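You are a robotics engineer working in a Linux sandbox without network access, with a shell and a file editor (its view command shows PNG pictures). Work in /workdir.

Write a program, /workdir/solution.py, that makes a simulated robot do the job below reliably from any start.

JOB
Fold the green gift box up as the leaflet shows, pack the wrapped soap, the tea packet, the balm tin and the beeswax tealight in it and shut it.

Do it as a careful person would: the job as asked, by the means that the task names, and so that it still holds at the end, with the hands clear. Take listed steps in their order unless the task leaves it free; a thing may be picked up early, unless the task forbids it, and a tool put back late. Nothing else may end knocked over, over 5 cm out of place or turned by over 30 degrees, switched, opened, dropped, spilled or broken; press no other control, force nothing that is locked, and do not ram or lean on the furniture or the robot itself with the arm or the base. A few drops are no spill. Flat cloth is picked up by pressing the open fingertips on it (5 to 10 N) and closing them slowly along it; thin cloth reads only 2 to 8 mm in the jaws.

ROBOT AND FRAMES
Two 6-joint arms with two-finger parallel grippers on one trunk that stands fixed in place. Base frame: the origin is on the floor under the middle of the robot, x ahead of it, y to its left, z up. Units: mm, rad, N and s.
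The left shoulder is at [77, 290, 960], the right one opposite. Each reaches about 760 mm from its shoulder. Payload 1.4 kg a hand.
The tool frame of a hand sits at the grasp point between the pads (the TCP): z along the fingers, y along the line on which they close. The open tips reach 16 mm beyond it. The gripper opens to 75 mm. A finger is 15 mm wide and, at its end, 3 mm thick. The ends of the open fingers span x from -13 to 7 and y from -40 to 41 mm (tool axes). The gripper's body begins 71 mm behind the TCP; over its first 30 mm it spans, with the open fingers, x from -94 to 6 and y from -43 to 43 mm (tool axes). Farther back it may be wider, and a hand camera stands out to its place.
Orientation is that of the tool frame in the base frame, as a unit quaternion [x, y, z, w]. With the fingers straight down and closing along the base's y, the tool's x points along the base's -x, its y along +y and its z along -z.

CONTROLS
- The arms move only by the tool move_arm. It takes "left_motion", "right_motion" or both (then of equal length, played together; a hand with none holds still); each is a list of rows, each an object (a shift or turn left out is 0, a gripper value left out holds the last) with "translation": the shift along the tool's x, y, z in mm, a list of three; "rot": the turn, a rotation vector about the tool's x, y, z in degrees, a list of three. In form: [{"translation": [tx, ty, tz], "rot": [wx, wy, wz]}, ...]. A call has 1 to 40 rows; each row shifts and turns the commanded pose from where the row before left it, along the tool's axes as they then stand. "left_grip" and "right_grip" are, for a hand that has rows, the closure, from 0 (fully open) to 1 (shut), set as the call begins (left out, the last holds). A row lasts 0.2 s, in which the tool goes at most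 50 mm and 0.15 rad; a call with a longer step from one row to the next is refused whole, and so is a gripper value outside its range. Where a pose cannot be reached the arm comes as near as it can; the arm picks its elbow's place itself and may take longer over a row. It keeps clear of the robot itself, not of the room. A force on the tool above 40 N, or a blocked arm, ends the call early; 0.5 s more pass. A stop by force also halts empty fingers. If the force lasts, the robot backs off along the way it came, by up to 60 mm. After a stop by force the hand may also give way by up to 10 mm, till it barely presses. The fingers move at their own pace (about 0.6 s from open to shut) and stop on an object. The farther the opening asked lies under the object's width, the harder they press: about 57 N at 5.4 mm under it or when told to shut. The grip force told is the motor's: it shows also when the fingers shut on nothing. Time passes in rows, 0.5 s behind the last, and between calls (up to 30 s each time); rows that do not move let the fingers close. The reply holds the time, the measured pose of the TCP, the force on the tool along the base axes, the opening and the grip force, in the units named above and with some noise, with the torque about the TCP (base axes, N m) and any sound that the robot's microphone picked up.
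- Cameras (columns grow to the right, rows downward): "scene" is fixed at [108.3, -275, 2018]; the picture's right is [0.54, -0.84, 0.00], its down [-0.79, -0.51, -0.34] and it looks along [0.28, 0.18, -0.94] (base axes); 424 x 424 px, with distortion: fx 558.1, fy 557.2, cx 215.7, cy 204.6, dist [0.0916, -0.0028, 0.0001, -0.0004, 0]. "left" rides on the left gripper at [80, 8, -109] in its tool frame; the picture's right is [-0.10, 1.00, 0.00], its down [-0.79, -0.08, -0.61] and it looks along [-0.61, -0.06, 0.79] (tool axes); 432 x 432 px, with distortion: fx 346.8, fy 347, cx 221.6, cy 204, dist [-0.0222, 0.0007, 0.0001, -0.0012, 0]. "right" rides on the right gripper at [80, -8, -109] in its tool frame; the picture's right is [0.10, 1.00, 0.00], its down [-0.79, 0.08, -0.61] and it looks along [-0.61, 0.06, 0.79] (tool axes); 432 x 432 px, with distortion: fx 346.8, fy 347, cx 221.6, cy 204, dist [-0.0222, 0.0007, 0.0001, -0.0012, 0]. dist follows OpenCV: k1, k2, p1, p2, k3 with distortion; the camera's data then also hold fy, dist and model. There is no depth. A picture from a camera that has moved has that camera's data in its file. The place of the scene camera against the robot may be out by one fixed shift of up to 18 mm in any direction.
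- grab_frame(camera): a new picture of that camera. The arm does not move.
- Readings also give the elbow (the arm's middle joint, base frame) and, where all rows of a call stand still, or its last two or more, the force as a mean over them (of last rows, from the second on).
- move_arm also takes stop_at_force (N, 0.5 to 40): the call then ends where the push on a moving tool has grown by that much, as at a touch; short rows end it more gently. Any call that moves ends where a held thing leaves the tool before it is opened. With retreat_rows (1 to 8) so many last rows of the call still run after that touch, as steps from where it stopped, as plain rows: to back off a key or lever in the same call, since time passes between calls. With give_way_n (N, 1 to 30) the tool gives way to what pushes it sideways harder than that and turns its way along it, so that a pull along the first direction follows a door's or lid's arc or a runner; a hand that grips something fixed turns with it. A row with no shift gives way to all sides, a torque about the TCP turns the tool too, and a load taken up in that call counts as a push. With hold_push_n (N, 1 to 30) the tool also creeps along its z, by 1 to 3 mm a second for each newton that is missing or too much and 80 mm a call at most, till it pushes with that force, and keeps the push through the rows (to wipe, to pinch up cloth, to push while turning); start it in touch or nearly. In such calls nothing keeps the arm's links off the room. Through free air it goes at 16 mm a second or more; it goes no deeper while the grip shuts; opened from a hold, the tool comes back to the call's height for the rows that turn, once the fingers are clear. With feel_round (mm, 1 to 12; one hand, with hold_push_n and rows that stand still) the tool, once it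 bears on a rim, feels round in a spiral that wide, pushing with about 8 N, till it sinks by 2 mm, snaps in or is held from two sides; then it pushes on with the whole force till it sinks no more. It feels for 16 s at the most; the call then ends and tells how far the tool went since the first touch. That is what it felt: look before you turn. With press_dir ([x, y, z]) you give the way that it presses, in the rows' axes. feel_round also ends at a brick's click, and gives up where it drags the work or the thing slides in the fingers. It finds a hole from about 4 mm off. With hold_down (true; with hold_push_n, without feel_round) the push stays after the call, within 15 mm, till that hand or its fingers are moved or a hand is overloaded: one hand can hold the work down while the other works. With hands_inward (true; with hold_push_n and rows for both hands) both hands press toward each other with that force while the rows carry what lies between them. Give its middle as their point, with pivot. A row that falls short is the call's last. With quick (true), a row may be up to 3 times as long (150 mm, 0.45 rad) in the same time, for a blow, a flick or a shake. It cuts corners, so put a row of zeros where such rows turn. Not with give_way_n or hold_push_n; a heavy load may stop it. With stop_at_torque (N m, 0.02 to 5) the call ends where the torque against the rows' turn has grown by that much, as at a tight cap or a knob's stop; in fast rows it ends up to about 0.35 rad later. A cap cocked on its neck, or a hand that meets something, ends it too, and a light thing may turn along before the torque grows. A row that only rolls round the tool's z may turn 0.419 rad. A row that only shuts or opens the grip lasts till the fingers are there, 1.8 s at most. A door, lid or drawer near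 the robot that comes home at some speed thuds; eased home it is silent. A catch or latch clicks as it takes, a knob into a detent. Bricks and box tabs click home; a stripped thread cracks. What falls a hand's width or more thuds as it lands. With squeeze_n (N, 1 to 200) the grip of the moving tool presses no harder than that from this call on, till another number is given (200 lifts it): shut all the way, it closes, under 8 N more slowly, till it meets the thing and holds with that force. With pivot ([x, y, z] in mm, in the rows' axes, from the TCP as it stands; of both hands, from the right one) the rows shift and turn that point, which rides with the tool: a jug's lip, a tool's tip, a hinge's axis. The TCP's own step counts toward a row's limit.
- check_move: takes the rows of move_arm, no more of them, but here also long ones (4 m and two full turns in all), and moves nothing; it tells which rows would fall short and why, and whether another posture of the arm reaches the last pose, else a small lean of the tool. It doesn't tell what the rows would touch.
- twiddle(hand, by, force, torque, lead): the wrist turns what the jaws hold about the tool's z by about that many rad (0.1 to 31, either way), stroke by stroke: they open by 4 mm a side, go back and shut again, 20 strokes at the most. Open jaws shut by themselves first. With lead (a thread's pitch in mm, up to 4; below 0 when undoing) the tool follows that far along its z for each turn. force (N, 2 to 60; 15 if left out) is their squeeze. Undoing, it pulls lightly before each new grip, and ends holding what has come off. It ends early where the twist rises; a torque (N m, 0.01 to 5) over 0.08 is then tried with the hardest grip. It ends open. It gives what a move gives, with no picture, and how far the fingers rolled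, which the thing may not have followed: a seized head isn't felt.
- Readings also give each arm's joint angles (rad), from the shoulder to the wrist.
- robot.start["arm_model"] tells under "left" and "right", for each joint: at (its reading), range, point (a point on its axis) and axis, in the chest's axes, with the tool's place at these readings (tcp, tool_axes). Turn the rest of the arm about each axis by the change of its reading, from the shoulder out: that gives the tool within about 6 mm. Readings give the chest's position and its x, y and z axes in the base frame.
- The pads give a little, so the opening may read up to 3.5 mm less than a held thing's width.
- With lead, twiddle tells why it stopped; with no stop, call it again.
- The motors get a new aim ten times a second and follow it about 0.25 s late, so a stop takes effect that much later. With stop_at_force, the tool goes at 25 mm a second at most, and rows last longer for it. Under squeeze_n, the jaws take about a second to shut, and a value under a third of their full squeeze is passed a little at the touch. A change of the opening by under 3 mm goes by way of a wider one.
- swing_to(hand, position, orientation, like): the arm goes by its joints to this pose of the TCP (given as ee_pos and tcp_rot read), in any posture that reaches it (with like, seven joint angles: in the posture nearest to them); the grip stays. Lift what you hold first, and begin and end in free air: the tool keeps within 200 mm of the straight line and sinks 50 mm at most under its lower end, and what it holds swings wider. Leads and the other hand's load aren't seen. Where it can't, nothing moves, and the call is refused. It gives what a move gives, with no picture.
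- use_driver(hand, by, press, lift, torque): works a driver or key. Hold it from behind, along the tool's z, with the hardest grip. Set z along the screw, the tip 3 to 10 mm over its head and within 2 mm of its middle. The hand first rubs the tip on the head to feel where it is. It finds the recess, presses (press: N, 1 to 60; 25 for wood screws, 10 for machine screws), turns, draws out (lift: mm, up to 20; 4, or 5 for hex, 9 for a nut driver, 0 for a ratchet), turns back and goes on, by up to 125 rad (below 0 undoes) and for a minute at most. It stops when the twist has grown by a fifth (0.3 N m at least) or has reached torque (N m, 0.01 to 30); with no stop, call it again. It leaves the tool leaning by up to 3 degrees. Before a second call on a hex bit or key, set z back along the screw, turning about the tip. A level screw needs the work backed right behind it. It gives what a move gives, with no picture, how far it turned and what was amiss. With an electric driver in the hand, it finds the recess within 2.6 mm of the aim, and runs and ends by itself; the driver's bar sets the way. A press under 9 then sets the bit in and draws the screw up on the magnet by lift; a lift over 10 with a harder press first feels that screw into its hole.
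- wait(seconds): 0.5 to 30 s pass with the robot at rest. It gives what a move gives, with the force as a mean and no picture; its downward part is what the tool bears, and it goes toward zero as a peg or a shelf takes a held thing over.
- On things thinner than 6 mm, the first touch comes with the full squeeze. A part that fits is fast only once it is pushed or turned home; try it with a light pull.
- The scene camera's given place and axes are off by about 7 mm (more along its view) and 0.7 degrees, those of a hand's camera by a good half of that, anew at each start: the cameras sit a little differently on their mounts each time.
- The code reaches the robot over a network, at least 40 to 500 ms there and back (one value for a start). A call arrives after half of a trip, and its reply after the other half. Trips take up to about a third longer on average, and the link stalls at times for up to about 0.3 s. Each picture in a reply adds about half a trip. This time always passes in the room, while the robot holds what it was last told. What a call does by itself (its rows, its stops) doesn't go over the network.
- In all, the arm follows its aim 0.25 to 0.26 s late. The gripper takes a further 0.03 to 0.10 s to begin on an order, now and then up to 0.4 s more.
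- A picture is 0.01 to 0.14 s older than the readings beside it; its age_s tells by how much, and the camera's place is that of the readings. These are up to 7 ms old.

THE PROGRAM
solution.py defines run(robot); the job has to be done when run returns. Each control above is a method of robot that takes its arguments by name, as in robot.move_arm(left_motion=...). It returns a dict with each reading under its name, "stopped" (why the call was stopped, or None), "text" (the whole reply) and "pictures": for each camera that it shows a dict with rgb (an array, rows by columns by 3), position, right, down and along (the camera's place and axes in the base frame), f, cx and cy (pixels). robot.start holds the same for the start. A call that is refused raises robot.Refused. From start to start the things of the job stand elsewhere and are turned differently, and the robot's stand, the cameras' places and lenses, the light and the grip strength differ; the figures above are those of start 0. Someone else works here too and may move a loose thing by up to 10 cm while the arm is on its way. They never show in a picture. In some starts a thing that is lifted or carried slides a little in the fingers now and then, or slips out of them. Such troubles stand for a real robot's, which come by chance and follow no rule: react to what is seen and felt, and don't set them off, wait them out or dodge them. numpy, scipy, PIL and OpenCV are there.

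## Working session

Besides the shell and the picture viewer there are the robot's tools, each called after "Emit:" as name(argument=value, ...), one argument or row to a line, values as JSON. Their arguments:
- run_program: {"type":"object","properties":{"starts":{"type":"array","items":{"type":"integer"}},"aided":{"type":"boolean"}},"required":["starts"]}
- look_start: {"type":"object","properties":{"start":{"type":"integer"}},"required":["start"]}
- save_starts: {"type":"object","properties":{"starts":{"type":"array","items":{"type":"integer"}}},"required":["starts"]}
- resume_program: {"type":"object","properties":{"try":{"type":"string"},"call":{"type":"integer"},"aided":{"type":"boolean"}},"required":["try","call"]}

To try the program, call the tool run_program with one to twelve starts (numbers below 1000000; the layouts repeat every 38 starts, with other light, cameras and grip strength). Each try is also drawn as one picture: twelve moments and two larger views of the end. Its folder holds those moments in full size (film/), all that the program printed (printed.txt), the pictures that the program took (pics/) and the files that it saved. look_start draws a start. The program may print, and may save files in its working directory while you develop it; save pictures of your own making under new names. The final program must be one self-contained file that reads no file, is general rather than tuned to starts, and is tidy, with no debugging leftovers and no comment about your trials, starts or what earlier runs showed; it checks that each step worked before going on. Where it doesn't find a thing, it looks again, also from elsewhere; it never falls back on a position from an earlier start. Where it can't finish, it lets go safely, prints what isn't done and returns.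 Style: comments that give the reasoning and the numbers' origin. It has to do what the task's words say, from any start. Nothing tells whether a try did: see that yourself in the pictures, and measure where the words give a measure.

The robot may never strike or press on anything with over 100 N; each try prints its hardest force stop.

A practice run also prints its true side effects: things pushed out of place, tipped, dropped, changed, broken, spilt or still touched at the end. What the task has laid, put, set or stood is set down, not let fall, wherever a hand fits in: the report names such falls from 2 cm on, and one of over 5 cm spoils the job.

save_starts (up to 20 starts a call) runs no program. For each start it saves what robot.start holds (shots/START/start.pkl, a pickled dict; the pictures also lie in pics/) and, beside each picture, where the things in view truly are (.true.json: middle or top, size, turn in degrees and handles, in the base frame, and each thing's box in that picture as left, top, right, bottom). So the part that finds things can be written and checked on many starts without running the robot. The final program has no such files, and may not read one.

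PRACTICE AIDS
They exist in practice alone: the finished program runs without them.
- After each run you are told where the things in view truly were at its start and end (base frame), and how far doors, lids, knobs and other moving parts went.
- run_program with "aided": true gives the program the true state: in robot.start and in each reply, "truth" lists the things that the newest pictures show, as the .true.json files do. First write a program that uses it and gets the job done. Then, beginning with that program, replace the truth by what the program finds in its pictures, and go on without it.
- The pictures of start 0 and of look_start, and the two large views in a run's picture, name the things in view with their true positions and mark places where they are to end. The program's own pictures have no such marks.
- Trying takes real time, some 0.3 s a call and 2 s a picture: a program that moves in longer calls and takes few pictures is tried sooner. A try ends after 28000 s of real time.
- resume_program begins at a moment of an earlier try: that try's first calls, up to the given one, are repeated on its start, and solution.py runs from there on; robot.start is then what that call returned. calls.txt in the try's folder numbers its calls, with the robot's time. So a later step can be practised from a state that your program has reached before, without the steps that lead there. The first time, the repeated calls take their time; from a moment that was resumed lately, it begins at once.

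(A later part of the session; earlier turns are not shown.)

```bash
cd /workdir; sed -n 290,545p src/i_fold.py
```

```text
        for goal in (45, 90, self.end):
            if goal > angle + 10:
                hand.play([self.pose(way, a) for a in blend(angle, goal, int((goal - angle) / 6) + 1)])
                angle = goal
                hand.settle(self.pose(way, angle), 3, 2 if angle == self.end else 1)
        dbg_at(rig, 'swung', self.name, self.side)  #DBG
        hand.untrim()
        hand.play([self.pose(way, a) for a in np.arange(angle - 6, 87, -6)])
        hand.play([self.pose(way, 88, back) for back in (0, 0, 0, 10, 25, 45, 60)], 22, squeeze_n=200)
        hold.release()


class RollIn(PanelStep):
    """Stand the front wall up, roll the inner wall down over the ears, and squeeze its tabs into the slots.

    One open hand does it all: its outer finger backs the front wall, its inner one works the inner wall.
    """

    TILT = 40  # brings the inner finger over the inner wall's edge, which stands out level

    def __init__(self, box):
        super().__init__(box, 'front')
        self.result = LOCKED
        self.before = self.tip(self.start) + [24, 0]
        ways = list(product(FLIPS, (0, 15, -15, 25, -25)))
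        places = [self.before + [0, 70], self.before, self.tip(self.start), self.tip(60), self.tip(90)]
        keys = [[self.pose(way, place) for place in places] + [self.pose(way, [2, 12], 0)] for way in ways]
        self.work = Part(ways, [0.1 * abs(lean) for _, lean in ways], keys, 50, self.box.cloud(family('front')))
        self.help = holding(hold_spots(box, 'inner'), self.box.cloud())

    def tip(self, angle):
        """The outer fingertip against the front wall, a little under its top."""
        height = np.interp(angle, [min(self.start, 80), 90], [self.length * sin(min(self.start, 60)) - 8, 38])
        return np.array([(height * cos(angle) + 1.5) / sin(angle), height])

    def pose(self, way, place, tilt=TILT, opening=JAWS, force=ZERO):
        axes, corner = self.axes_and_corner(*way, -tilt)
        return Pose(self.crease + self.out * place[0] + EZ * place[1], axes, [corner, way[0] * opening / 2, 16], force)

    def perform(self, rig, plan):
        way, out = plan.way, self.out

        def push(angle):
            share = (angle - self.start) / max(90 - self.start, 1)
            return self.pose(way, self.tip(angle), force=(-out - EZ * (angle - self.start) / 100) * 6.5 * share)

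        def inner_tip():
            return hand.where([0, -way[0] * hand.arm.opening / 2, 16])[2] - self.crease[2]

        rig.expected = {'front': 52, 'top': 90}  # until the tabs are home
        hand, hold = self.take_up(rig, plan, self.pose(way, self.before + [0, 70]), JAWS)
        hand.glide(self.pose(way, self.before))
        hand.settle(self.pose(way, self.before), 2.5)
        hand.glide(self.pose(way, self.tip(self.start)), 5)
        hand.play([push(angle) for angle in blend(self.start, 90, 8)])
        hand.settle(push(90), 2)
        dbg_at(rig, 'upright', 'front', 'top', 'inner', 'front ear+', 'front ear-', 'side+', 'side-')  #DBG
        # With the jaws at 36 mm the inner finger lies on the inner wall, with leverage to spare.
        width, height = 36, self.tip(90)[1]
        hand.play([self.pose(way, [1, height], self.TILT, JAWS + (width - JAWS) * f, -out * 6.5 - EZ * 2) for f in (0.2, 0.55, 0.9, 1, 1)], width)
        if hand.arm.opening > width + 4:
            raise Trouble('the inner wall has caught between the fingers')
        if hand.where([0, way[0] * width / 2, 16])[1] < self.crease[1] - 10:
            raise Trouble('the front wall has fallen back')
        hand.untrim()
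        force, tilt, last = 3, self.TILT, inner_tip()
        for _ in range(12):
            force, tilt = min(force + 2.5, 18), max(0, tilt - 8)
            aim = np.clip(last - 12 - width * sin(tilt), 12, height)
            # When the wall gives, the hand drops to its command; that must not lie under the table.
            aim = max(aim, hand.sag(self.pose(way, [1, aim], tilt, width, -EZ * force)) - 2)
            hand.play([self.pose(way, [1, aim], tilt, width, -out * 3 - EZ * force)] * 3)
            force -= 2.5 * (inner_tip() < last - 4)  # no harder while it gives
            last = inner_tip()
            dbg_at(rig, 'down %.0f N aim %.0f tip %.0f' % (force, aim, last), 'front', 'top', 'inner', 'front ear+', 'front ear-')  #DBG
            if last < 19:
                break
        else:
            raise Trouble('the inner wall does not go down')
        clicked = any(self.squeeze(hand, way) for _ in range(4))
        # Walls that have been squeezed a dozen times and stay together were home already.
        if clicked or rig.tried[self.label] > 2:
            rig.box, rig.expected = rig.box.bent(LOCKED), {}
        else:
            rig.expected = {'front': 89, 'top': 90}
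        hand.play([self.pose(way, [9.5, z], 0, 25) for z in (25, 45, 70, 90)])
        hold.release()

    def squeeze(self, hand, way):
        """Press the two walls together, 9 mm thick, and draw the inner one down. True if the tabs click home."""
        clicks, width = hand.rig.clicks, hand.arm.opening
        hand.play([self.pose(way, [1.5, 13], 0, width + (9 - width) * f) for f in (0.15, 0.4, 0.65, 0.9, 1, 1)], 0, squeeze_n=25)
        # The tabs scrape over the floor, which takes the full squeeze; that needs two seconds to build up.
        hand.play([self.pose(way, [1.5, 13], 0, 9)] * 12, 0, squeeze_n=200)
        dbg_at(hand.rig, 'squeezed %.1f %.0f N' % (hand.arm.opening, hand.rig.reply[hand.name + '_grip_force']), 'front', 'top', 'inner')  #DBG
        for squeeze, pushes in ((20, (4, 8, 12, 12)), (8, (12, 12, 12, 12, 8, 4, 0))):
            hand.play([self.pose(way, [1.5, 13], 0, 9, -EZ * push) for push in pushes], 0, squeeze_n=squeeze)
            dbg_at(hand.rig, 'drawn %.1f %.0f N z %.0f' % (hand.arm.opening, hand.rig.reply[hand.name + '_grip_force'], hand.where(TIP)[2]), 'front', 'top', 'inner')  #DBG
        hand.play([self.pose(way, [1.5 + 8 * f, 13], 0, 9 + 16 * f) for f in (0.5, 1, 1)], 25, squeeze_n=200)
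        dbg_at(hand.rig, 'opened', 'front', 'top', 'inner')  #DBG
        return hand.rig.clicks > clicks


LEANS = list(product(FLIPS, (0, 15, -15, 30, -30)))


def outside(box, name, y, **angles):
    """The middle of a panel's outer face at y of the blank, with these creases bent."""
    return box.bent(angles).on(name, [0, y, -1])


class StandBack(Step):
    """Lift the lid by its flap, go under it with the shut fingers, and push the back wall upright."""

    def __init__(self, box):
        super().__init__(box, 'back')
        self.back, self.lid = box.angles['back'], box.angles['lid']
        self.flat = self.back + self.lid < 14
        self.result = {'back': 42, 'lid': 5}
        keys = [[self.under(way, 0, 90), self.under(way, 0), self.under(way, 0.5), self.under(way, 1)]
                + [self.at_flap(way, 0, 40), self.at_flap(way, 1)] * self.flat for way in LEANS]
        self.work = Part(LEANS, [0.1 * abs(lean) for _, lean in LEANS], keys, 0, self.box.cloud(family('back')))
        self.help = holding(hold_spots(box, 'back'), np.vstack([self.box.bent(self.raised(f)).cloud() for f in (0, 0.5, 1)]))

    def raised(self, f):
        back, lid = (10, 8) if self.flat else (self.back, self.lid)
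        return {'back': back + (93 - back) * f, 'lid': lid + (20 - lid) * min(1, 2 * f)}

    def under(self, way, f, away=0, force=ZERO):
        place = outside(self.box, 'lid', 165 - 25 * min(1, 2 * f), **self.raised(f)) + (EY + 0.1 * EZ) * away
        return Pose(place, straddle(EY, *way, 10 * f - 62), force=force)

    def at_flap(self, way, f, away=0, force=ZERO):
        place = outside(self.box, 'flap', 256, back=self.back + (32 - self.back) * f, lid=self.lid + (20 - self.lid) * f)
        return Pose(place + EY * away, straddle(EY, *way, -55), force=force)

    def perform(self, rig, plan):
        way = plan.way
        first = self.at_flap(way, 0, 45) if self.flat else self.under(way, 0, 160)
        hand, hold = self.take_up(rig, plan, first.moved(EZ * 50), 0)
        hand.glide(first)
        if self.flat:
            def lifting(f):
                along, up = EY * cos(52 * f) + EZ * sin(52 * f), EZ * cos(52 * f) - EY * sin(52 * f)
                return self.at_flap(way, f, 0, up * 1.5 * min(1, 4 * f) - along * 3.5)

            # Once lifted, the lid stays some 25 mm off the table at its end.
            hand.settle(self.at_flap(way, 0, 40), 2.5)
            hand.glide(self.at_flap(way, 0), 8)
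            hand.play([lifting(f) for f in [*np.linspace(0, 1, 14), 1, 1]])
            dbg_at(rig, 'lifted', 'back', 'lid', 'flap')  #DBG
            hand.play([lifting(f) for f in (0.85, 0.7, 0.55, 0.45)] + [self.at_flap(way, 0.4, away) for away in (10, 25, 45)])
            hand.glide(self.under(way, 0, 125))
            dbg_at(rig, 'behind', 'back', 'lid', 'flap')  #DBG

        def push(f):
            return self.under(way, f, 0, (EZ * (1 - f) - EY * (0.3 + f)) * 3)

        hand.glide(self.under(way, 0, 70))
        hand.play([self.under(way, 0.25 * f, (70 + 30 * f) * (1 - f)) for f in np.linspace(0, 1, 9)]
                  + [push(f) for f in blend(0.25, 1, 14)])
        hand.settle(push(1), 3, 2)
        dbg_at(rig, 'up', 'back', 'lid', 'flap')  #DBG
        hand.untrim()
        hand.play([self.under(way, f) for f in (0.85, 0.7, 0.55, 0.45)] + [self.under(way, 0.4, away) for away in (20, 45, 70, 100)])
        hold.release()


class Shut(Step):
    """One open hand brings the lid over from behind; the other braces the box and tucks the flap in."""

    meetings = ((0, 3, 0), (1, 4, 0))

    def __init__(self, box):
        super().__init__(box, 'lid')
        self.back, self.lid, self.flap = (box.angles[name] for name in ('back', 'lid', 'flap'))
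        self.result = {'back': 90, 'lid': 92, 'flap': 86}
        costs, cloud = [0.2 * abs(lean) for _, lean in LEANS], ZERO[None]
        self.work = Part(LEANS, costs, [[self.behind(way, self.back, self.lid, 85, 48, away=away) for away in (50, 0)]
                                        + [self.behind(way, 90, 15, 85, 48)] + [self.astride(way, lid) for lid in (63, 76, 90)]
                                        for way in LEANS], JAWS, cloud)
        self.help = Part(LEANS, costs, [[self.tuck(way, *key) for key in ((-55, 58, 4), (-53, 40, 12), (-71, 45, 35), (-105, 80, 0))]
                                        for way in LEANS], 0, cloud)

    def behind(self, way, back, lid, reach, tilt, forward=0, down=0, brace=0, away=0):
        """The upper fingertip on the lid, reach mm from its crease; the lower one may push the back wall with brace."""
        place = outside(self.box, 'lid', 118 + reach, back=back, lid=lid) + (EY + 0.3 * EZ) * away
        return Pose(place, straddle(EY, *way, -tilt), [0, -way[0] * 38.5, 16], -EY * forward - EZ * down,
                    (np.array([0, way[0] * 37.5, 16]), -EY * brace))

    def astride(self, way, lid, down=3.5, brace=0):
        """The upper fingertip on the lid, and the lower one behind the upright back wall, 39 mm up."""
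        def span(reach):
            return outside(self.box, 'lid', 118 + reach, back=90, lid=lid) - [0, 71, 39]

        reach = brentq(lambda r: np.linalg.norm(span(r)) - 76, 40, 90)
        return self.behind(way, 90, lid, reach, np.arctan2(span(reach)[2], -span(reach)[1]) / DEG, 0, down, brace)

    def tuck(self, way, y, z, tilt, push=0, down=0):
        return Pose([0, y, z], straddle(EY, *way, tilt), [0, way[0] * 3, 16], EY * push - EZ * down)

    def flap_edge(self, flap):
        """y and z for fingertips that reach 12 mm below the flap's edge, with the lid at 63 degrees."""
        return outside(self.box, 'flap', 287.5, back=90, lid=63, flap=flap)[1:] - [0, 12]

    def perform(self, rig, plan):
        way, front = plan.way, plan.other_way
        start = self.behind(way, self.back, self.lid, 85, 48, away=50)
        goals = {plan.hand: start.moved(EZ * 20), OTHER[plan.hand]: self.tuck(front, -100, 80, 35)}
        rig.travel({name: goal.within(rig.box) for name, goal in goals.items()}, {plan.hand: JAWS, OTHER[plan.hand]: 0})
        confirm_box(rig, OTHER[plan.hand])
        closer, tucker = (Hand(rig, name, rig.box) for name in goals)

        def both(steps):
            play_together(dict(zip((closer, tucker), zip(*steps))))
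            dbg_at(rig, 'upper %s tuck %s' % (closer.where([0, -way[0] * 38.5, 16])[1:], tucker.where([0, front[0] * 3, 16])[1:]), 'back', 'lid', 'flap')  #DBG

        def folding(flap):
            force, f = min(6, 2 + (flap - self.flap) / 7), (flap - self.flap) / (108 - self.flap)
            return self.astride(way, 63, 3, force), self.tuck(front, *self.flap_edge(flap), 4 * f, force)

        tucker.glide(self.tuck(front, -76, 45, 35))
        tucker.settle(self.tuck(front, -72, 45, 35), 2)
        closer.glide(self.behind(way, self.back, self.lid, 85, 48))
        # The back wall comes up against the ears, and then the lid folds over; the front is braced meanwhile.
        both([(self.behind(way, back, lid, 85, 48, 1.5 * f, 1.5 * f), self.tuck(front, -71, 45, 35, f))
              for back, lid, f in blend((self.back, self.lid, 0), (90, 15, 1), 10)])
        both([(self.behind(way, 90, lid, reach, tilt, 2, down), self.tuck(front, -71, 45, 35, 2))
              for lid, reach, tilt, down in blend((15, 85, 48, 2), (42, 72, 42, 3.5), 7)])
        tucker.untrim()
        both([(self.behind(way, 90, 42, 72, 42, forward, 3.5), self.tuck(front, y, z, tilt))
              for forward, y, z, tilt in blend((1, -71, 45, 35), (0, -115, 70, 25), 4)])
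        both([(self.astride(way, lid), self.tuck(front, -115, z, tilt)) for lid, z, tilt in blend((45, 70, 25), (63, 80, 0), 6)])
        # With the lid at 63 degrees, the flap's edge clears the front wall as it is folded under.
        y, z = self.flap_edge(self.flap)
        settle_together({closer: self.astride(way, 63), tucker: self.tuck(front, y - 12, z, 0)}, 2, 3)
        both([(self.astride(way, 63, 3.5, force), self.tuck(front, y - gap, z, 0, force)) for gap, force in ((8, 0), (4, 0), (0, 1), (0, 2))])
        both([folding(flap) for flap in blend(self.flap, (self.flap + 108) / 2, 5)])
        both([folding(flap) for flap in blend((self.flap + 108) / 2, 108, 5)])
        settle_together(dict(zip((closer, tucker), folding(108))), 2, 3)
        # The fingers guide the flap down behind the front wall, and slip out as the lid comes home.
        both([(self.astride(way, lid, down, 5), self.tuck(front, y, z, tilt, 5, 1))
              for lid, down, y, z, tilt in blend((63, 3, *self.flap_edge(108), 4), (75, 7, -52, 36, 12), 7)])
        both([(self.astride(way, lid, down, force), self.tuck(front, y, z, 12, force))
              for lid, down, force, y, z in blend((75, 9, 5, -52, 36), (82, 13, 2, -57, 50), 5)])
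        both([(self.astride(way, lid, 13, force), self.tuck(front, y, z, 12))
              for lid, force, y, z in blend((82, 2, -57, 50), (86, 0, -100, 90), 5)])
        closer.untrim()
        closer.play([self.astride(way, 90, down) for down in (12, 13, 13, 13)])
        closer.play([self.astride(way, 90, down) for down in (10, 5, 0)]
                    + [self.astride(way, 90).moved((EZ + EY / 3) * z) for z in (5, 12, 25, 45, 70, 100)])
```

```bash
cd /workdir; cat src/j_shift.py; cat src/z_debug.py | sed -n 1,170p
```

```text
# ---------------------------------------------------------------- shifting the box

NEAR_ENOUGH = 25.0  # mm from its goal within which the box is left


def between(start, goal, f):
    return Box(start.p + (goal.p - start.p) * f, start.yaw + wrap(goal.yaw - start.yaw) * f, start.angles)


def stages(start, goal, count=3):
    return [between(start, goal, f) for f in np.linspace(0, 1, count)]


def shift_of(start, goal):
    """The farthest that either end of the box moves (mm)."""
    return max(np.linalg.norm(goal.at(0, y, 0) - start.at(0, y, 0)) for y in (-100, 230))


class Drag(Step):
    """Slide the card along with shut fingertips pressed on it: the pads hold better than the table does.

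    Two hands can turn it too. One hand alone, near the middle, only draws it along.
    """

    FORCE = 8.0
    OVERSHOOT = 1.22  # the card creeps under the pads, and follows about four fifths of the way
    meetings = [(k, k, 0) for k in (0, 1, 2, 4)]

    def __init__(self, box, hands):
        super().__init__(box, 'box')

        def pressing(rows, shortlist):
            spots = [(self.FORCE, x, y, CARD) for x in (-45, 0, 45) for y in rows if lies_flat(box, y)]
            return holding(spots, self.box.cloud(), shortlist)

        self.work = pressing((150, 190, 225) if hands == 2 else (20, 95), 30)
        self.help = pressing((-95, -30, 20), 100) if hands == 2 else None

    def perform(self, rig, plan, goal):
        holds = [Hold(rig, name, way) for name, way in ((plan.hand, plan.way), (OTHER[plan.hand], plan.other_way)) if way]
        rig.travel({**ASIDE, **{hold.name: hold.pose(50).within(rig.box) for hold in holds}}, dict.fromkeys(HANDS, 0))
        confirm_box(rig, plan.hand)
        start, leads = rig.box, {hold: ZERO for hold in holds}

        def spot(hold, f):
            return between(start, goal, f).at(*hold.spot)

        def play(steps):
            def pose(hold, f, height, press, pull):
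                friction = unit(spot(hold, f + 0.01) - spot(hold, f) + 1e-9) * 0.5 * self.FORCE
                return Pose(spot(hold, f) + EZ * height + leads[hold] * pull, between(start, goal, f).axes @ hold.axes,
                            hold.corner, friction * pull - EZ * self.FORCE * press)

            rig.run({hold.name: [hold.arm.target(pose(hold, *step)) for step in steps] for hold in holds})

        def misses(f):
            return np.array([spot(hold, f) - hold.arm.where(hold.corner) for hold in holds]) * [1, 1, 0]

        play([(0, height, 0, 0) for height in (38, 26, 16, 10, 6, 3, 0, -2)] + [(0, 0, press, 0) for press in (0.4, 0.8, 1)])
        at_first = misses(0)
        marks = blend(0, 1, int(shift_of(start, goal) / 7) + 2)
        for part in np.split(marks, range(10, len(marks), 10)) + [[1, 1, 1]] * 3:
            play([(f, 0, 1, 1) for f in part])
            behind = misses(part[-1]) - at_first
            dbg('  drag %.2f' % part[-1], *behind[:, :2])  #DBG
            if part[-1] == 1 and np.abs(behind).max() < 5:
                break
            leads = {hold: np.clip(leads[hold] + 0.7 * miss, -30, 30) for hold, miss in zip(holds, behind)}
        play([(1, 0, share, share ** 2) for share in (0.7, 0.4, 0.1)] + [(1, height, 0, 0) for height in (10, 30, 50, 70)])


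class Tow(Step):
    """Once the front wall is locked it is stiff enough to be a handle."""

    OVERSHOOT = 1.0

    def __init__(self, box):
        super().__init__(box, 'box')
        ways = list(product((0, -35, 35), FLIPS, (0, 15, -15, 30, -30)))
        self.work = Part(ways, [0.05 * abs(x) + 0.1 * abs(lean) for x, _, lean in ways],
                         [[self.pose(way, lift) for lift in (0, 60)] for way in ways], 30, self.box.cloud(family('front')))

    def pose(self, way, lift=0):
        return Pose([way[0], -65, 30 + lift], straddle(EY, *way[1:], 0))

    def perform(self, rig, plan, goal):
        hand, _ = self.take_up(rig, plan, self.pose(plan.way, 60), 30)
        grip, start = self.pose(plan.way), rig.box
        hand.settle(self.pose(plan.way, 45), 2.5)
        hand.glide(grip, 8)
        hand.settle(grip, 2)
        if not 4 < hand.pinch(grip, 30) < 14:
            if hand.arm.opening > 14 and rig.box.angles['back'] < 25:  # the inner wall has sprung out
                rig.box, rig.expected = rig.box.bent({'top': 80, 'inner': 60}), {'top': 80}
            raise Trouble('the front wall is not in the fingers')
        hand = Hand(rig, plan.hand)
        hand.play([grip.within(box) for box in stages(start, goal, int(shift_of(start, goal) / 10) + 3)])
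        hand.frame = goal
        hand.settle(grip, 3, 2)
        hand.play([self.pose(plan.way, lift) for lift in (0, 0, 0, 10, 25, 45, 65)], 30, squeeze_n=200)


def box_clearance(rig, boxes):
    """Room (mm) between the box at these places and the other things on the table."""
    cloud = Box(ZERO, 0, boxes[0].angles).cloud()
    return min(rig.room.distance(box.p + cloud @ box.axes.T).min() for box in boxes)


def ground_of(boxes):
    """Points of the box that are low enough to meet a gift, at all these places."""
    cloud = Box(ZERO, 0, boxes[0].angles).cloud()
    return np.vstack([box.p + cloud[cloud[:, 2] < 25] @ box.axes.T for box in boxes])


def gifts_in_the_way(rig, start, goal):
    """Loose gifts that the box would sweep along, or that would lie too near it at the goal."""
    sweep, there = ground_of(stages(start, goal, 7)[1:]), ground_of([goal])
    return [gift for gift in rig.loose_gifts()
            if gift.side_distance(sweep).min() < 12 or gift.side_distance(there).min() < 30]


def free_places(rig):
    """Other places, on a grid, to which the box can be slid without meeting anything that is mapped."""
    box, facing = rig.box, 180 * round(rig.box.yaw / 180)
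    least = min(20, box_clearance(rig, [box]))
    places = [Box((x, y), facing + yaw, box.angles)
              for x in np.arange(max(rig.room.near + 45, 310), 570, 30) for y in range(-300, 301, 50)
              for yaw in range(-30, 31, 15)]
    return [place for place in places if abs(place.at(0, 80, 0)[1]) < 210 and shift_of(box, place) > NEAR_ENOUGH
            and box_clearance(rig, [place]) >= 20 and box_clearance(rig, stages(box, place, 5)) >= least - 5]


def gifts_under(rig, plan):
    """Loose gifts that lie where a plan has the hands."""
    return [gift for gift in rig.loose_gifts() if plan.hand and gift_gaps(plan.balls, gift).min() < 3]


def best_place(rig, steps, floor):
    """The place for the box that suits the next step, and as many as may be of those after it; None if there is none.

    Each step that can be done there saves a shift of the box, and counts 8; a gift that has to make room costs 5.
    """
    def plan_at(place, step, least):
        # The box ends up to 12 mm beside the place that it was meant for.
        return step.plan(rig, [place], [], least) if step.stands(rig, place, 12) else NO_PLAN

    def attempt(place):
        return steps[0].label, *place.p, place.yaw

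    plans = {place: plan_at(place, steps[0], floor) for place in free_places(rig)}
    values = {place: min(plan.score, 6) - 0.01 * shift_of(rig.box, place) - 20 * rig.tried[attempt(place)]
              - 5 * len({*gifts_in_the_way(rig, rig.box, place), *gifts_under(rig, plan)})
              for place, plan in plans.items() if plan.hand}
    if not values:
        return None
    going = [place for place in values if plans[place].score > GOOD + 2]
    for step in steps[1:]:
        going = sorted(going, key=values.get, reverse=True)[:40]
        later = {place: plan_at(place, step, GOOD + 2).score for place in going}
        going = [place for place in going if later[place] > GOOD + 2]
        for place in going:
            values[place] += 8 + 0.3 * min(later[place], 4)
    place = max(values, key=values.get)
    dbg('best place', place.p[:2], place.yaw, '%.0f value %.0f' % (plans[place].score, values[place]), 'of', len(plans), len(values))  #DBG
    rig.tried[attempt(place)] += 1
    return place


def packing_place(rig):
    """The place where the box can be shut, and to which the fewest gifts have to be carried in two goes."""
    shut, trial = Shut(rig.box), copy(rig)
    scores = {place: shut.plan(rig, [place], [], GOOD + 2).score for place in free_places(rig) + [rig.box]}
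    in_the_way = {place: gifts_in_the_way(rig, rig.box, place) for place in scores if scores[place] > GOOD + 2}
    values = {place: 0.3 * min(scores[place], 8) - 0.01 * shift_of(rig.box, place) - 4 * (len(gifts) + (place is not rig.box))
              for place, gifts in in_the_way.items()}
    best = -np.inf, rig.box
    for place in sorted(values, key=values.get, reverse=True):
        if values[place] <= best[0]:
            break
        trial.box = place
        carries = [plan_carries(trial, gift, [berth(place, gift.name)])[0] for gift in rig.loose_gifts() if gift not in in_the_way[place]]
        value = values[place] - sum(np.interp(carry.score, (GOOD, GOOD + 1, 4), (5, 2, 0)) for carry in carries)
        best = max(best, (value, place), key=lambda entry: entry[0])
    dbg('best place', best[1].p[:2], best[1].yaw, '%.0f value %.0f' % (scores[best[1]], best[0]), 'for packing of', len(values))  #DBG
    return best[1]


def shift_box(rig, goal):
    """Take the box to a place, or as far toward it as the arms reach, in few pulls."""
    for _ in range(4):
        if shift_of(rig.box, goal) < NEAR_ENOUGH:
            return
        if not all(park(rig, gift.name, ground_of(stages(rig.box, goal, 7))) for gift in gifts_in_the_way(rig, rig.box, goal)):
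            return
        box = rig.box
        if is_locked(box):
            options = [(Tow(box), goal, 0)]
        else:
            options = [(Drag(box, 2), goal, 0), (Drag(box, 1), Box(goal.p, box.yaw, box.angles), 14)]
        pulls = [(step, between(box, end, f), cost + 20 * (1 - f)) for step, end, cost in options for f in (1, 0.6, 0.3)]
        pulls = [(step.plan(rig, stages(box, between(box, end, step.OVERSHOOT)), rig.loose_gifts()), step, end, cost)
                 for step, end, cost in pulls
                 if shift_of(box, end) > 15 and box_clearance(rig, [end]) > min(10, box_clearance(rig, [box]))]
        plan, step, end, _ = max(pulls, key=lambda pull: pull[0].score - pull[3], default=(NO_PLAN,) * 4)
        dbg('shift', plan[:4], 'to', getattr(end, 'p', 0), getattr(end, 'yaw', 0))  #DBG
        if plan.score < WORST:
            return
        step.perform(rig, plan, between(box, end, step.OVERSHOOT))
        rig.box = end
        check_box(rig)

# ---- debugging only
CHEAT = False
plain_print = print


def print(*a):
    plain_print(*a)
    if not str(a[0])[0].isdigit():
        LOG['lines'].append(' '.join(str(x) for x in (LOG['n'], 'say') + a))


TRUE = {'left side': 'side-', 'right side': 'side+', 'left front ear': 'front ear-', 'right front ear': 'front ear+', 'left back ear': 'back ear-', 'right back ear': 'back ear+',
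        'front wall': 'front', 'wall top': 'top', 'inner wall': 'inner', 'back wall': 'back', 'lid': 'lid', 'lid flap': 'flap', 'left lid wing': 'wing-', 'right lid wing': 'wing+',
        'green gift box': 'box', 'wrapped soap': 'soap', 'beeswax tealight': 'tealight'}
LOG = dict(n=0, move=0, snaps=[], states={}, fits=[], truth={}, t0=time.process_time(), lines=[], moves=[])


def dbg(*a):
    line = ' '.join(str(x) for x in (LOG['n'],) + a).replace('np.float64', '')
    LOG['tail'] = line
    LOG['lines'].append(line)
    if line.split(' ')[1] in ('end', 'note'):
        print(line)


def truth_angles(names=None):
    T = LOG['truth']
    return ' '.join('%s %.0f' % (n, T[n]['now']) for n in (names or CREASES) if n in T and (names or abs(T[n]['now']) > 2))


def dbg_at(rig, text, *names):
    dbg('  ' + text, '|', truth_angles(names))


def dbg_gift(rig, name, text, p):
    t = LOG['truth'].get(name)
    dbg('  %s %s' % (name, text), p, '|', t and (t['centre'], t['yaw'], t['tilt']))


def dbg_found(name, gift, count):
    t = LOG['truth'].get(name)
    dbg('  gift', name, count, find_gift.score, gift and gift.p, gift and round(gift.yaw), '|', t and (t['centre'], t['yaw']))
    if not gift and t and count == 1 and CHEAT:
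        return Gift(name, [*t['centre'][:2], TABLE + CARD * (t['centre'][2] > 740.5)], t['yaw'])
    return gift


def dbg_traced(gift, seen):
    t = LOG['truth'].get(gift.name)
    dbg('  traced', gift.name, '%.2f' % trace_gift.score, gift.p, round(gift.yaw), seen and seen.p - gift.p, seen and round(seen.yaw), '|', t and (t['centre'], t['yaw']))


def dbg_box(rig, box, spread, share):
    T = LOG['truth']
    LOG['fits'].append(dict(n=LOG['n'], guess=box_state(rig.box), expected=dict(rig.expected), fit=box_state(box), share=share, truth=dict(T)))
    err = ''
    if 'box' in T:
        err = 'off %s %.0f ' % ((box.p - T['box']['centre'])[:2].round(), wrap(box.yaw - T['box']['yaw']))
        err += ' '.join('%s=%.0f' % (n, T[n]['now']) for n in CREASES if n in T and abs(T[n]['now'] - box.angles[n]) > 3)
    shown = [n for n in CREASES if n in rig.expected or abs(box.angles[n] - rig.box.angles[n]) > 4]
    dbg('box %.2f' % share, box.p[:2].round(), '%.0f' % box.yaw, ' '.join('%s %.0f' % (n, box.angles[n]) for n in shown), '|', err)


def dbg_state(rig):
    return dict(n=LOG['move'], errors={h: a.errors.copy() for h, a in rig.arms.items()}, cams={h: {k: v for k, v in vars(c).items() if k != 'arm'} for h, c in rig.cameras.items()},
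                room=(rig.room.near, rig.room.right, rig.room.heights.astype(np.int16)), box=rig.box and box_state(rig.box), gifts={n: (g.p, g.yaw) for n, g in rig.gifts.items()}, tried=dict(rig.tried))


def dbg_save(rig):
    LOG['states'][LOG['move']] = dbg_state(rig)
    dbg('  state', LOG['move'], 'cpu %.0f' % (time.process_time() - LOG['t0']))
    dbg_dump()


def dbg_dump():
    pickle.dump(LOG, open('log.pkl', 'wb'))
    open('lines.txt', 'w').write('\n'.join(LOG['lines']) + '\n')


def dbg_restore(robot, S):
    rig = Rig.__new__(Rig)
    rig.robot, rig.reply, rig.arms, rig.cameras = robot, robot.start, {h: Arm(h, robot.start) for h in HANDS}, {}
    for h in HANDS:
        rig.arms[h].errors = S['errors'][h]
        rig.cameras[h] = Camera.__new__(Camera)
        vars(rig.cameras[h]).update(S['cams'][h], arm=rig.arms[h])
    rig.room = Room()
    rig.room.near, rig.room.right = S['room'][:2]
    rig.room.set_heights(S['room'][2].astype(float))
    rig._box, rig.gifts, rig.tried, rig.expected = box_from(S['box']), {n: Gift(n, *g) for n, g in S['gifts'].items()}, Counter(S['tried']), {}
    rig.clicks = 0
    return rig


class Spy:
    def __init__(self, robot):
        self.robot, self.start, self.Refused = robot, robot.start, robot.Refused

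    def __getattr__(self, name):
        def call(**k):
            r = getattr(self.robot, name)(**k)
            LOG['n'] += 1
            if name != 'grab_frame':
                LOG['move'] = LOG['n']
                LOG['moves'].append((LOG['n'], {k: v for k, v in r.items() if k not in ('pictures', 'truth', 'text')}))
            LOG['truth'].update({TRUE.get(n, n): t for t in r.get('truth', []) for n in [t['name'].replace('green gift box ', '')]})
            for x in r['text'].split('\n'):
                if 'heard' in x or 'out of reach' in x:
                    dbg('  ' + x[:150])
            if r.get('stopped'):
                dbg('stopped', r['stopped'][:120])
            return r
        return call


plain_snap, plain_run = Rig.snap, run


def spy_snap(rig, hand):
    view = plain_snap(rig, hand)
    LOG['snaps'].append(dict(n=LOG['n'], hand=hand, opening=view.opening, play=view.play, in_the_way=view.in_the_way, truth=dict(LOG['truth'])))
    return view


Rig.snap = spy_snap


def run(robot):
    robot = Spy(robot)
    try:
        if RESUME:
            import base64, zlib
            S = pickle.loads(zlib.decompress(base64.b64decode(RESUME)))
            LOG['n'] = LOG['move'] = S['n']
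            rig = dbg_restore(robot, S)
            rig.recover_commands(HANDS)
            try:
                do_job(rig)
                print('done')
            except GiveUp as e:
                print('Not done', e)
                rig.let_go()
            rig.travel(HOME)
        else:
            plain_run(robot)
    except StopHere:
        pass
    finally:
        dbg('end', truth_angles(), 'cpu %.0f' % (time.process_time() - LOG['t0']))
        dbg_dump()


class StopHere(Exception):
    pass


plain_advance = advance


def advance(rig):
    LOG['steps'] = LOG.get('steps', 0) + 1
    LOG['same'] = LOG.get('same', 0) + 1 if LOG.get('tried') == dict(rig.tried) else 0
    LOG['tried'] = dict(rig.tried)
    if LOG['steps'] > MAX_STEPS or LOG['same'] > 1 or rig.reply.get('t', 0) > 2500 and not RESUME:
        dbg_save(rig)
        raise StopHere
    return plain_advance(rig)
```

```bash
cd /workdir; cat src/k_carry.py; cat /tmp/steps.py /tmp/rl.py /tmp/sub.py /tmp/dryall.sh; cat res2.py
```

```text
# ---------------------------------------------------------------- carrying the gifts

GRIP = np.array([-2, 0, 9.0])  # the pads' point that holds a gift
GRIP_LEANS = np.array([10, 0, -11, -22, -32, -40])  # at -22 the flared fingers stand straightest
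GRIP_AXES = np.array([straddle(EX, 1, lean, 0) for lean in GRIP_LEANS])

# Places on the box's floor, in the order of packing. They leave room for the
# fingers in between, and for the wings and the flap along the walls.
BERTHS = {'tea packet': (-31, 32), 'soap': (-31, -21), 'balm tin': (38, 30), 'tealight': (38, -24)}
FLOOR_LOW, FLOOR_HIGH = np.array([-72, -48]), np.array([72, 60])

Carry = namedtuple('Carry', 'score hand across pick_axes place_axes goal')


def grip_height(axes):
    """How high up a gift is held, so that the fingertips' lowest corner stays 3.5 mm off the table."""
    return 3.5 - 7 * axes[..., 2, 2] + np.maximum(-8 * axes[..., 2, 0], 2 * axes[..., 2, 0])


def grips(rig, hand, gift, across, spare, walls):
    """For each lean, the best margin with which a hand holds a gift where it lies, and the tool's axes for that.

    The jaws close across the gift or along it, and open by spare (mm) beyond it.
    """
    arm = rig.arms[hand]
    turns = range(0, 360, 20) if gift.round else (90 * across, 90 * across + 180)
    axes = np.array([spin(gift.yaw + yaw) @ GRIP_AXES for yaw in turns])
    p = gift.p + EZ * grip_height(axes)[..., None] - axes @ GRIP
    _, slack, points, _ = arm.solve(p, axes)
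    # The hand also has to rise from there; and a nearly straight arm follows small corrections badly.
    slack = np.min([slack] + [arm.solve(p + shift, axes)[1] for shift in (EZ * 70, unit(gift.p - arm.origin) * 14)], 0)
    balls = arm.balls(p, axes, points, min(2 * gift.half[across] + spare, JAWS))
    gaps = np.min([walls.query(balls[..., :3] + EZ * lift, distance_upper_bound=55)[0] for lift in (0, 40, 80, 120)], 0)
    body = np.nonzero(~ENDS)[0]
    gaps[..., body] = np.minimum(gaps[..., body], balls[..., body, 2] - TABLE - 3)
    # The balls overstate the thin fingertips by about 4 mm.
    others = [other for other in rig.gifts.values() if other.name != gift.name]
    idle = rig.arms[OTHER[hand]]
    idle = idle.balls_at(idle.target(ASIDE[idle.hand])[:6], 0)
    apart = Step.gaps(balls.reshape(-1, *idle.shape), idle).reshape(slack.shape) - 40
    margins = np.min([(slack - 0.08) * 120, apart, (gaps - balls[..., 3]).min(-1), rig.clearance(balls, others) + 4], 0)
    best = (worth(margins) + np.minimum(slack, 0.6)).argmax(0)
    return margins[best, range(len(best))], axes[best, range(len(best))]


def plan_carries(rig, gift, goals):
    """The best way to carry a gift to each of some goals. It stays level, so the hand keeps its lean."""
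    cloud = rig.box.cloud()
    walls = cKDTree(np.vstack([cloud[cloud[:, 2] > TABLE + 8], ZERO]))
    carries = [Carry(NO_PLAN.score, None, 0, None, None, goal) for goal in goals]
    for hand, across in product(HANDS, range(2 - gift.round)):
        picks, pick_axes = grips(rig, hand, gift, across, 24, walls)
        costs = 0.08 * np.abs(GRIP_LEANS + 11) + 4 * rig.tried[gift.name, hand, across]
        for k, goal in enumerate(goals):
            if (worth(picks) - costs).max() > carries[k].score:
                places, place_axes = grips(rig, hand, goal, across, 8, walls)
                scores = worth(np.minimum(picks, places)) + 0.1 * worth(np.maximum(picks, places)) - costs
                lean = scores.argmax()
                if scores[lean] > carries[k].score:
                    carries[k] = Carry(scores[lean], hand, across, pick_axes[lean], place_axes[lean], goal)
    return carries


def gap_to_gifts(rig, gift):
    outline = gift.corners()[:24]
    return min([other.side_distance(outline).min() for other in rig.gifts.values() if other.name != gift.name], default=99)


def berth(box, name, shift=(0, 0)):
    return Gift(name, box.at(*np.add(BERTHS[name], shift), CARD), box.yaw)


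def plan_packing(rig, gift):
    """The best carry to the gift's berth, or a little beside it if the others have not landed on theirs."""
    carries = []
    shifts = list(product((0, -5, 5), repeat=2))
    goals = [berth(rig.box, gift.name, shift) for shift in shifts]
    for shift, carry in zip(shifts, plan_carries(rig, gift, goals)):
        outline = rig.box.local(carry.goal.corners())[:, :2]
        margin = min(gap_to_gifts(rig, carry.goal) - 4, (outline - FLOOR_LOW).min(), (FLOOR_HIGH - outline).min())
        carries.append(carry._replace(score=carry.score + min(margin, 3) - 0.1 * np.hypot(*shift)))
    return max(carries, key=lambda carry: carry.score)


def park(rig, name, keep_off, to_pack=False):
    """Set a gift down on free table, well off some points; with to_pack, where it is easy to pack from. False if there is no such place."""
    nearest = cKDTree(np.vstack([keep_off, ground_of([rig.box])])[:, :2])

    def value(spot):
        gaps = nearest.query(spot.p[:2])[0], rig.room.distance(spot.p[None])[0], gap_to_gifts(rig, spot)
        radius = np.linalg.norm(spot.half - spot.corner) + spot.corner
        if min(np.subtract(gaps, (radius + 30, radius + 15, 18))) < 0:
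            return -np.inf
        x, y, _ = rig.box.local(spot.p)
        in_lane = abs(x) < 80 and 0 < y < 480 and rig.box.angles['back'] < 33  # a hand must get under the lid from there
        return np.minimum(gaps, (110 if to_pack else 170, 120, 45)) @ (0.1, 0.1, 0.3) - 0.015 * np.linalg.norm(spot.p - gift.p) - 6 * in_lane

    for _ in range(3):
        gift, options = rig.gifts[name], []
        spots = table_grid((rig.room.near + 45, rig.room.right + 45), (640, 520), 35).reshape(-1, 3)
        values = {spot: value(spot) for spot in (Gift(name, p) for p in spots)}
        for spot in sorted(values, key=values.get, reverse=True)[:150]:
            if values[spot] == -np.inf or len(options) > (30 if gift.round else 120):
                break
            goals = [Gift(name, spot.p, yaw) for yaw in range(0, 1 if gift.round else 180, 30)]
            options += [(min(carry.score, 8) + values[spot], carry) for carry in plan_carries(rig, gift, goals) if carry.score > WORST]
        options.sort(key=lambda option: -option[0])
        if to_pack:
            options = [(value + 2 * min(plan_packing(rig, carry.goal).score, 0), carry) for value, carry in options[:40]]
        if not options:
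            return False
        if carry_gift(rig, max(options, key=lambda option: option[0])[1]):
            return True
    raise Trouble('the %s could not be moved aside' % name)


def carry_gift(rig, carry):
    """Take a gift to its goal and see it there. False if it was not where it had been."""
    goal, name = carry.goal, carry.goal.name
    hand, gift, width = Hand(rig, carry.hand), rig.gifts[name], 2 * goal.half[carry.across]
    dbg('carry', name, '%.0f' % carry.score, carry.hand, carry.across, gift.p[:2], '->', goal.p[:2], round(goal.yaw))  #DBG

    def taking(lift):
        return Pose(gift.p + EZ * (grip_height(axes) + lift), axes, GRIP)

    axes = carry.pick_axes
    rig.travel({**ASIDE, carry.hand: taking(48)}, {carry.hand: min(width + 24, JAWS)})
    seen = confirm_gift(rig, carry.hand, gift)
    if not seen:
        seek_gift(rig, name, gift.p)
        return False
    gift, axes = seen, spin((seen.yaw - gift.yaw) * (not gift.round)) @ axes
    hand.glide(taking(25))
    hand.settle(taking(22), tries=4)
    if np.linalg.norm(hand.where(GRIP) - taking(22).place) > 8:
        rig.tried[name, carry.hand, carry.across] += 1
        raise Trouble('the hand does not come to rest over the ' + name)
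    hand.glide(taking(0), 6)
    hand.settle(taking(0), 2, 2)
    if abs(hand.pinch(taking(0), 20) - width + 1) > 5:
        dbg_gift(rig, name, 'missed %.1f' % hand.arm.opening, hand.where(GRIP))  #DBG
        rig.tried[name, carry.hand, carry.across] += 1
        rig.let_go()
        seek_gift(rig, name, gift.p)
        return False
    dbg_gift(rig, name, 'gripped %.1f' % hand.arm.opening, hand.where(GRIP))  #DBG
    # The jaws have centred the gift between them; the other two ways it stays as it lay.
    pose = hand.arm.pose()
    foot = (gift.p - pose.p) @ pose.axes * [1, 0, 1]
    hand.arm.load = (rig.gifts.pop(name).corners() - gift.p) @ pose.axes + foot
    place_axes = carry.place_axes @ axes.T @ pose.axes

    def setting(lift):
        return Pose(goal.p + EZ * lift, place_axes, foot)

    try:
        hand.play([taking(lift) for lift in (4, 12, 24, 38)])
        rig.travel({carry.hand: setting(72 if goal.p[2] > TABLE else 35)})
        if goal.p[2] > TABLE:
            hand.settle(setting(68), 2.5)
        hand.glide(setting(26), 10)
        hand.settle(setting(24))
        hand.glide(setting(0), 5)
        hand.settle(setting(-1.5), 2, 2)
    except Trouble as trouble:
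        print('Carrying the %s: %s' % (name, trouble))
        last = hand.where(foot)
        put_down(rig, hand, foot)
        seek_gift(rig, name, last * [1, 1, 0] + EZ * TABLE)
        return False
    dbg_gift(rig, name, 'down %.1f' % hand.arm.opening, hand.where(foot))  #DBG
    hand.play([setting(-1)] * 4, min(width + 8, JAWS), squeeze_n=200)
    hand.arm.load = np.zeros((0, 3))
    hand.untrim()
    hand.play([setting(lift) for lift in (3, 9, 18, 30, 42)])
    rig.gifts[name] = goal
    seen = confirm_gift(rig, carry.hand, goal)
    hand.play([setting(lift) for lift in (58, 75)])
    if not seen:
        seek_gift(rig, name, goal.p)
    dbg_gift(rig, name, 'left', rig.gifts[name].p)  #DBG
    return True


def put_down(rig, hand, foot):
    """After a mishap: lower what the hand may still hold till it rests, and let go."""
    if hand.arm.opening > 25:
        start = hand.arm.pose()
        try:
            hand.glide(start.moved(EZ * (TABLE - hand.where(foot)[2])), 6)
        except Trouble:
            pass  # it has come to rest on something
    hand.arm.load = np.zeros((0, 3))
    rig.let_go()
# compact story of a run: usage steps.py RUN START [from [to]]
import sys,re,glob
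d=glob.glob(f'/workdir/runs/{sys.argv[1]}_start{sys.argv[2]}')[0]
T={int(l.split()[0]):float(l.split()[1]) for l in open(d+'/calls.txt') if l[0].isdigit()}
a,b=(int(x) for x in (sys.argv[3:]+['0','9999'][len(sys.argv)-3:]))
out=[]
for l in open(d+'/lines.txt'):
    n,_,r=l.rstrip().partition(' ');n=int(n)
    if not a<=n<=b: continue
    if r.startswith('plan'): w=r.split("(")[0][5:].replace('Overfold','Ov').replace('FoldEar ','').replace('Lever','Lv').strip();out.append(f'\n{n}/{T.get(n,0):.0f}s {w}'+('L' if "('left" in r else 'R'))
    elif r.startswith('shift'): out.append('shift')
    elif r.startswith('best'): out.append('->'+re.sub(r'[\[\]. ]+',' ',r[10:].split('value')[0]).strip()[:22])
    elif r.startswith('carry'): out.append('carry '+r.split()[1])
    elif r.startswith('pack'): out.append(f'\n{n} '+r)
    elif r.startswith('stopped'): out.append('STOP')
    elif 'out of reach' in r: out.append('cut')
    elif r.startswith('box'): m=re.match(r'box (\S+) \[(.*?)\] (\S+) (.*?)\|',r);out.append('['+m[1][1:]+' '+' '.join(x.rstrip('.') for x in m[2].split())+' '+m[3]+' '+m[4].replace('front ear','fe').replace('back ear','be').strip()+']')
print(' '.join(out))
# load views of a run: load('060_start1') -> L, list of views (with .n, .truth, .S)
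exec(open('/tmp/lib.py').read())
def load(run,lo=0,hi=99999):
    L=pickle.load(open(f'/workdir/runs/{run}/log.pkl','rb'));M=dict(L['moves']);V=[]
    S0=L['states'][min(L['states'])]
    F=sorted((f for f in glob.glob(f'/workdir/runs/{run}/pics/*.json') if '/000_' not in f),key=lambda f:int(f.split('/')[-1].split('_')[0]))
    assert len(F)==len(L['snaps']),(len(F),len(L['snaps']))
    for s,f in zip(L['snaps'],F):
        if not lo<=s['n']<=hi: continue
        h=s['hand'];S=L['states'][max([k for k in L['states'] if k<=s['n']] or [min(L['states'])])]
        a=Arm(h,M[max(k for k in M if k<=s['n'])]);a.errors=S['errors'][h]
        c=Camera.__new__(Camera);vars(c).update(S['cams'][h],arm=a)
        f=[f]
        pic=json.load(open(f[0]));pic['rgb']=np.array(Image.open(f[0][:-4]+'png').convert('RGB'))
        v=View(c,pic,s['in_the_way']);v.play=s['play'];v.place();v.mask();v.n,v.truth,v.S,v.hand=s['n'],s['truth'],S,h;V.append(v)
    return L,V
def sub(f,old,new,n=1):
    p='/workdir/src/'+f;s=open(p).read();assert s.count(old)>=1,(f,old);open(p,'w').write(s.replace(old,new) if n==0 else s.replace(old,new,n))
def between(f,a,b,new):
    p='/workdir/src/'+f;s=open(p).read();i=s.index(a);j=s.index(b,i) if b else len(s);open(p,'w').write(s[:i]+new+s[j:])
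#!/bin/bash
# dryall.sh run_start ...
printf '%s\n' "$@" | xargs -P 2 -I{} sh -c 'OUT=/tmp/dry_{}.txt python3 /tmp/dry.py {} > /tmp/dry_{}.out 2>&1'
for r in "$@"; do echo "== $r $(tail -1 /tmp/dry_$r.out)"; grep -A12 Traceback /tmp/dry_$r.out | tail -6; python3 /tmp/ds.py /tmp/dry_$r.txt; done
# usage: res2.py MAX_STEPS [run call [python edits of S]]
import sys,pickle,base64,zlib,glob
R=None
if len(sys.argv)>2:
    S=pickle.load(open(glob.glob(f'/workdir/runs/{sys.argv[2]}*/log.pkl')[0],'rb'))['states'][int(sys.argv[3])]
    if len(sys.argv)>4: exec(sys.argv[4])
    R=base64.b64encode(zlib.compress(pickle.dumps(S))).decode()
open('/workdir/src/z_a.py','w').write('\nRESUME, MAX_STEPS = %r, %s\n'%(R,sys.argv[1]))
```

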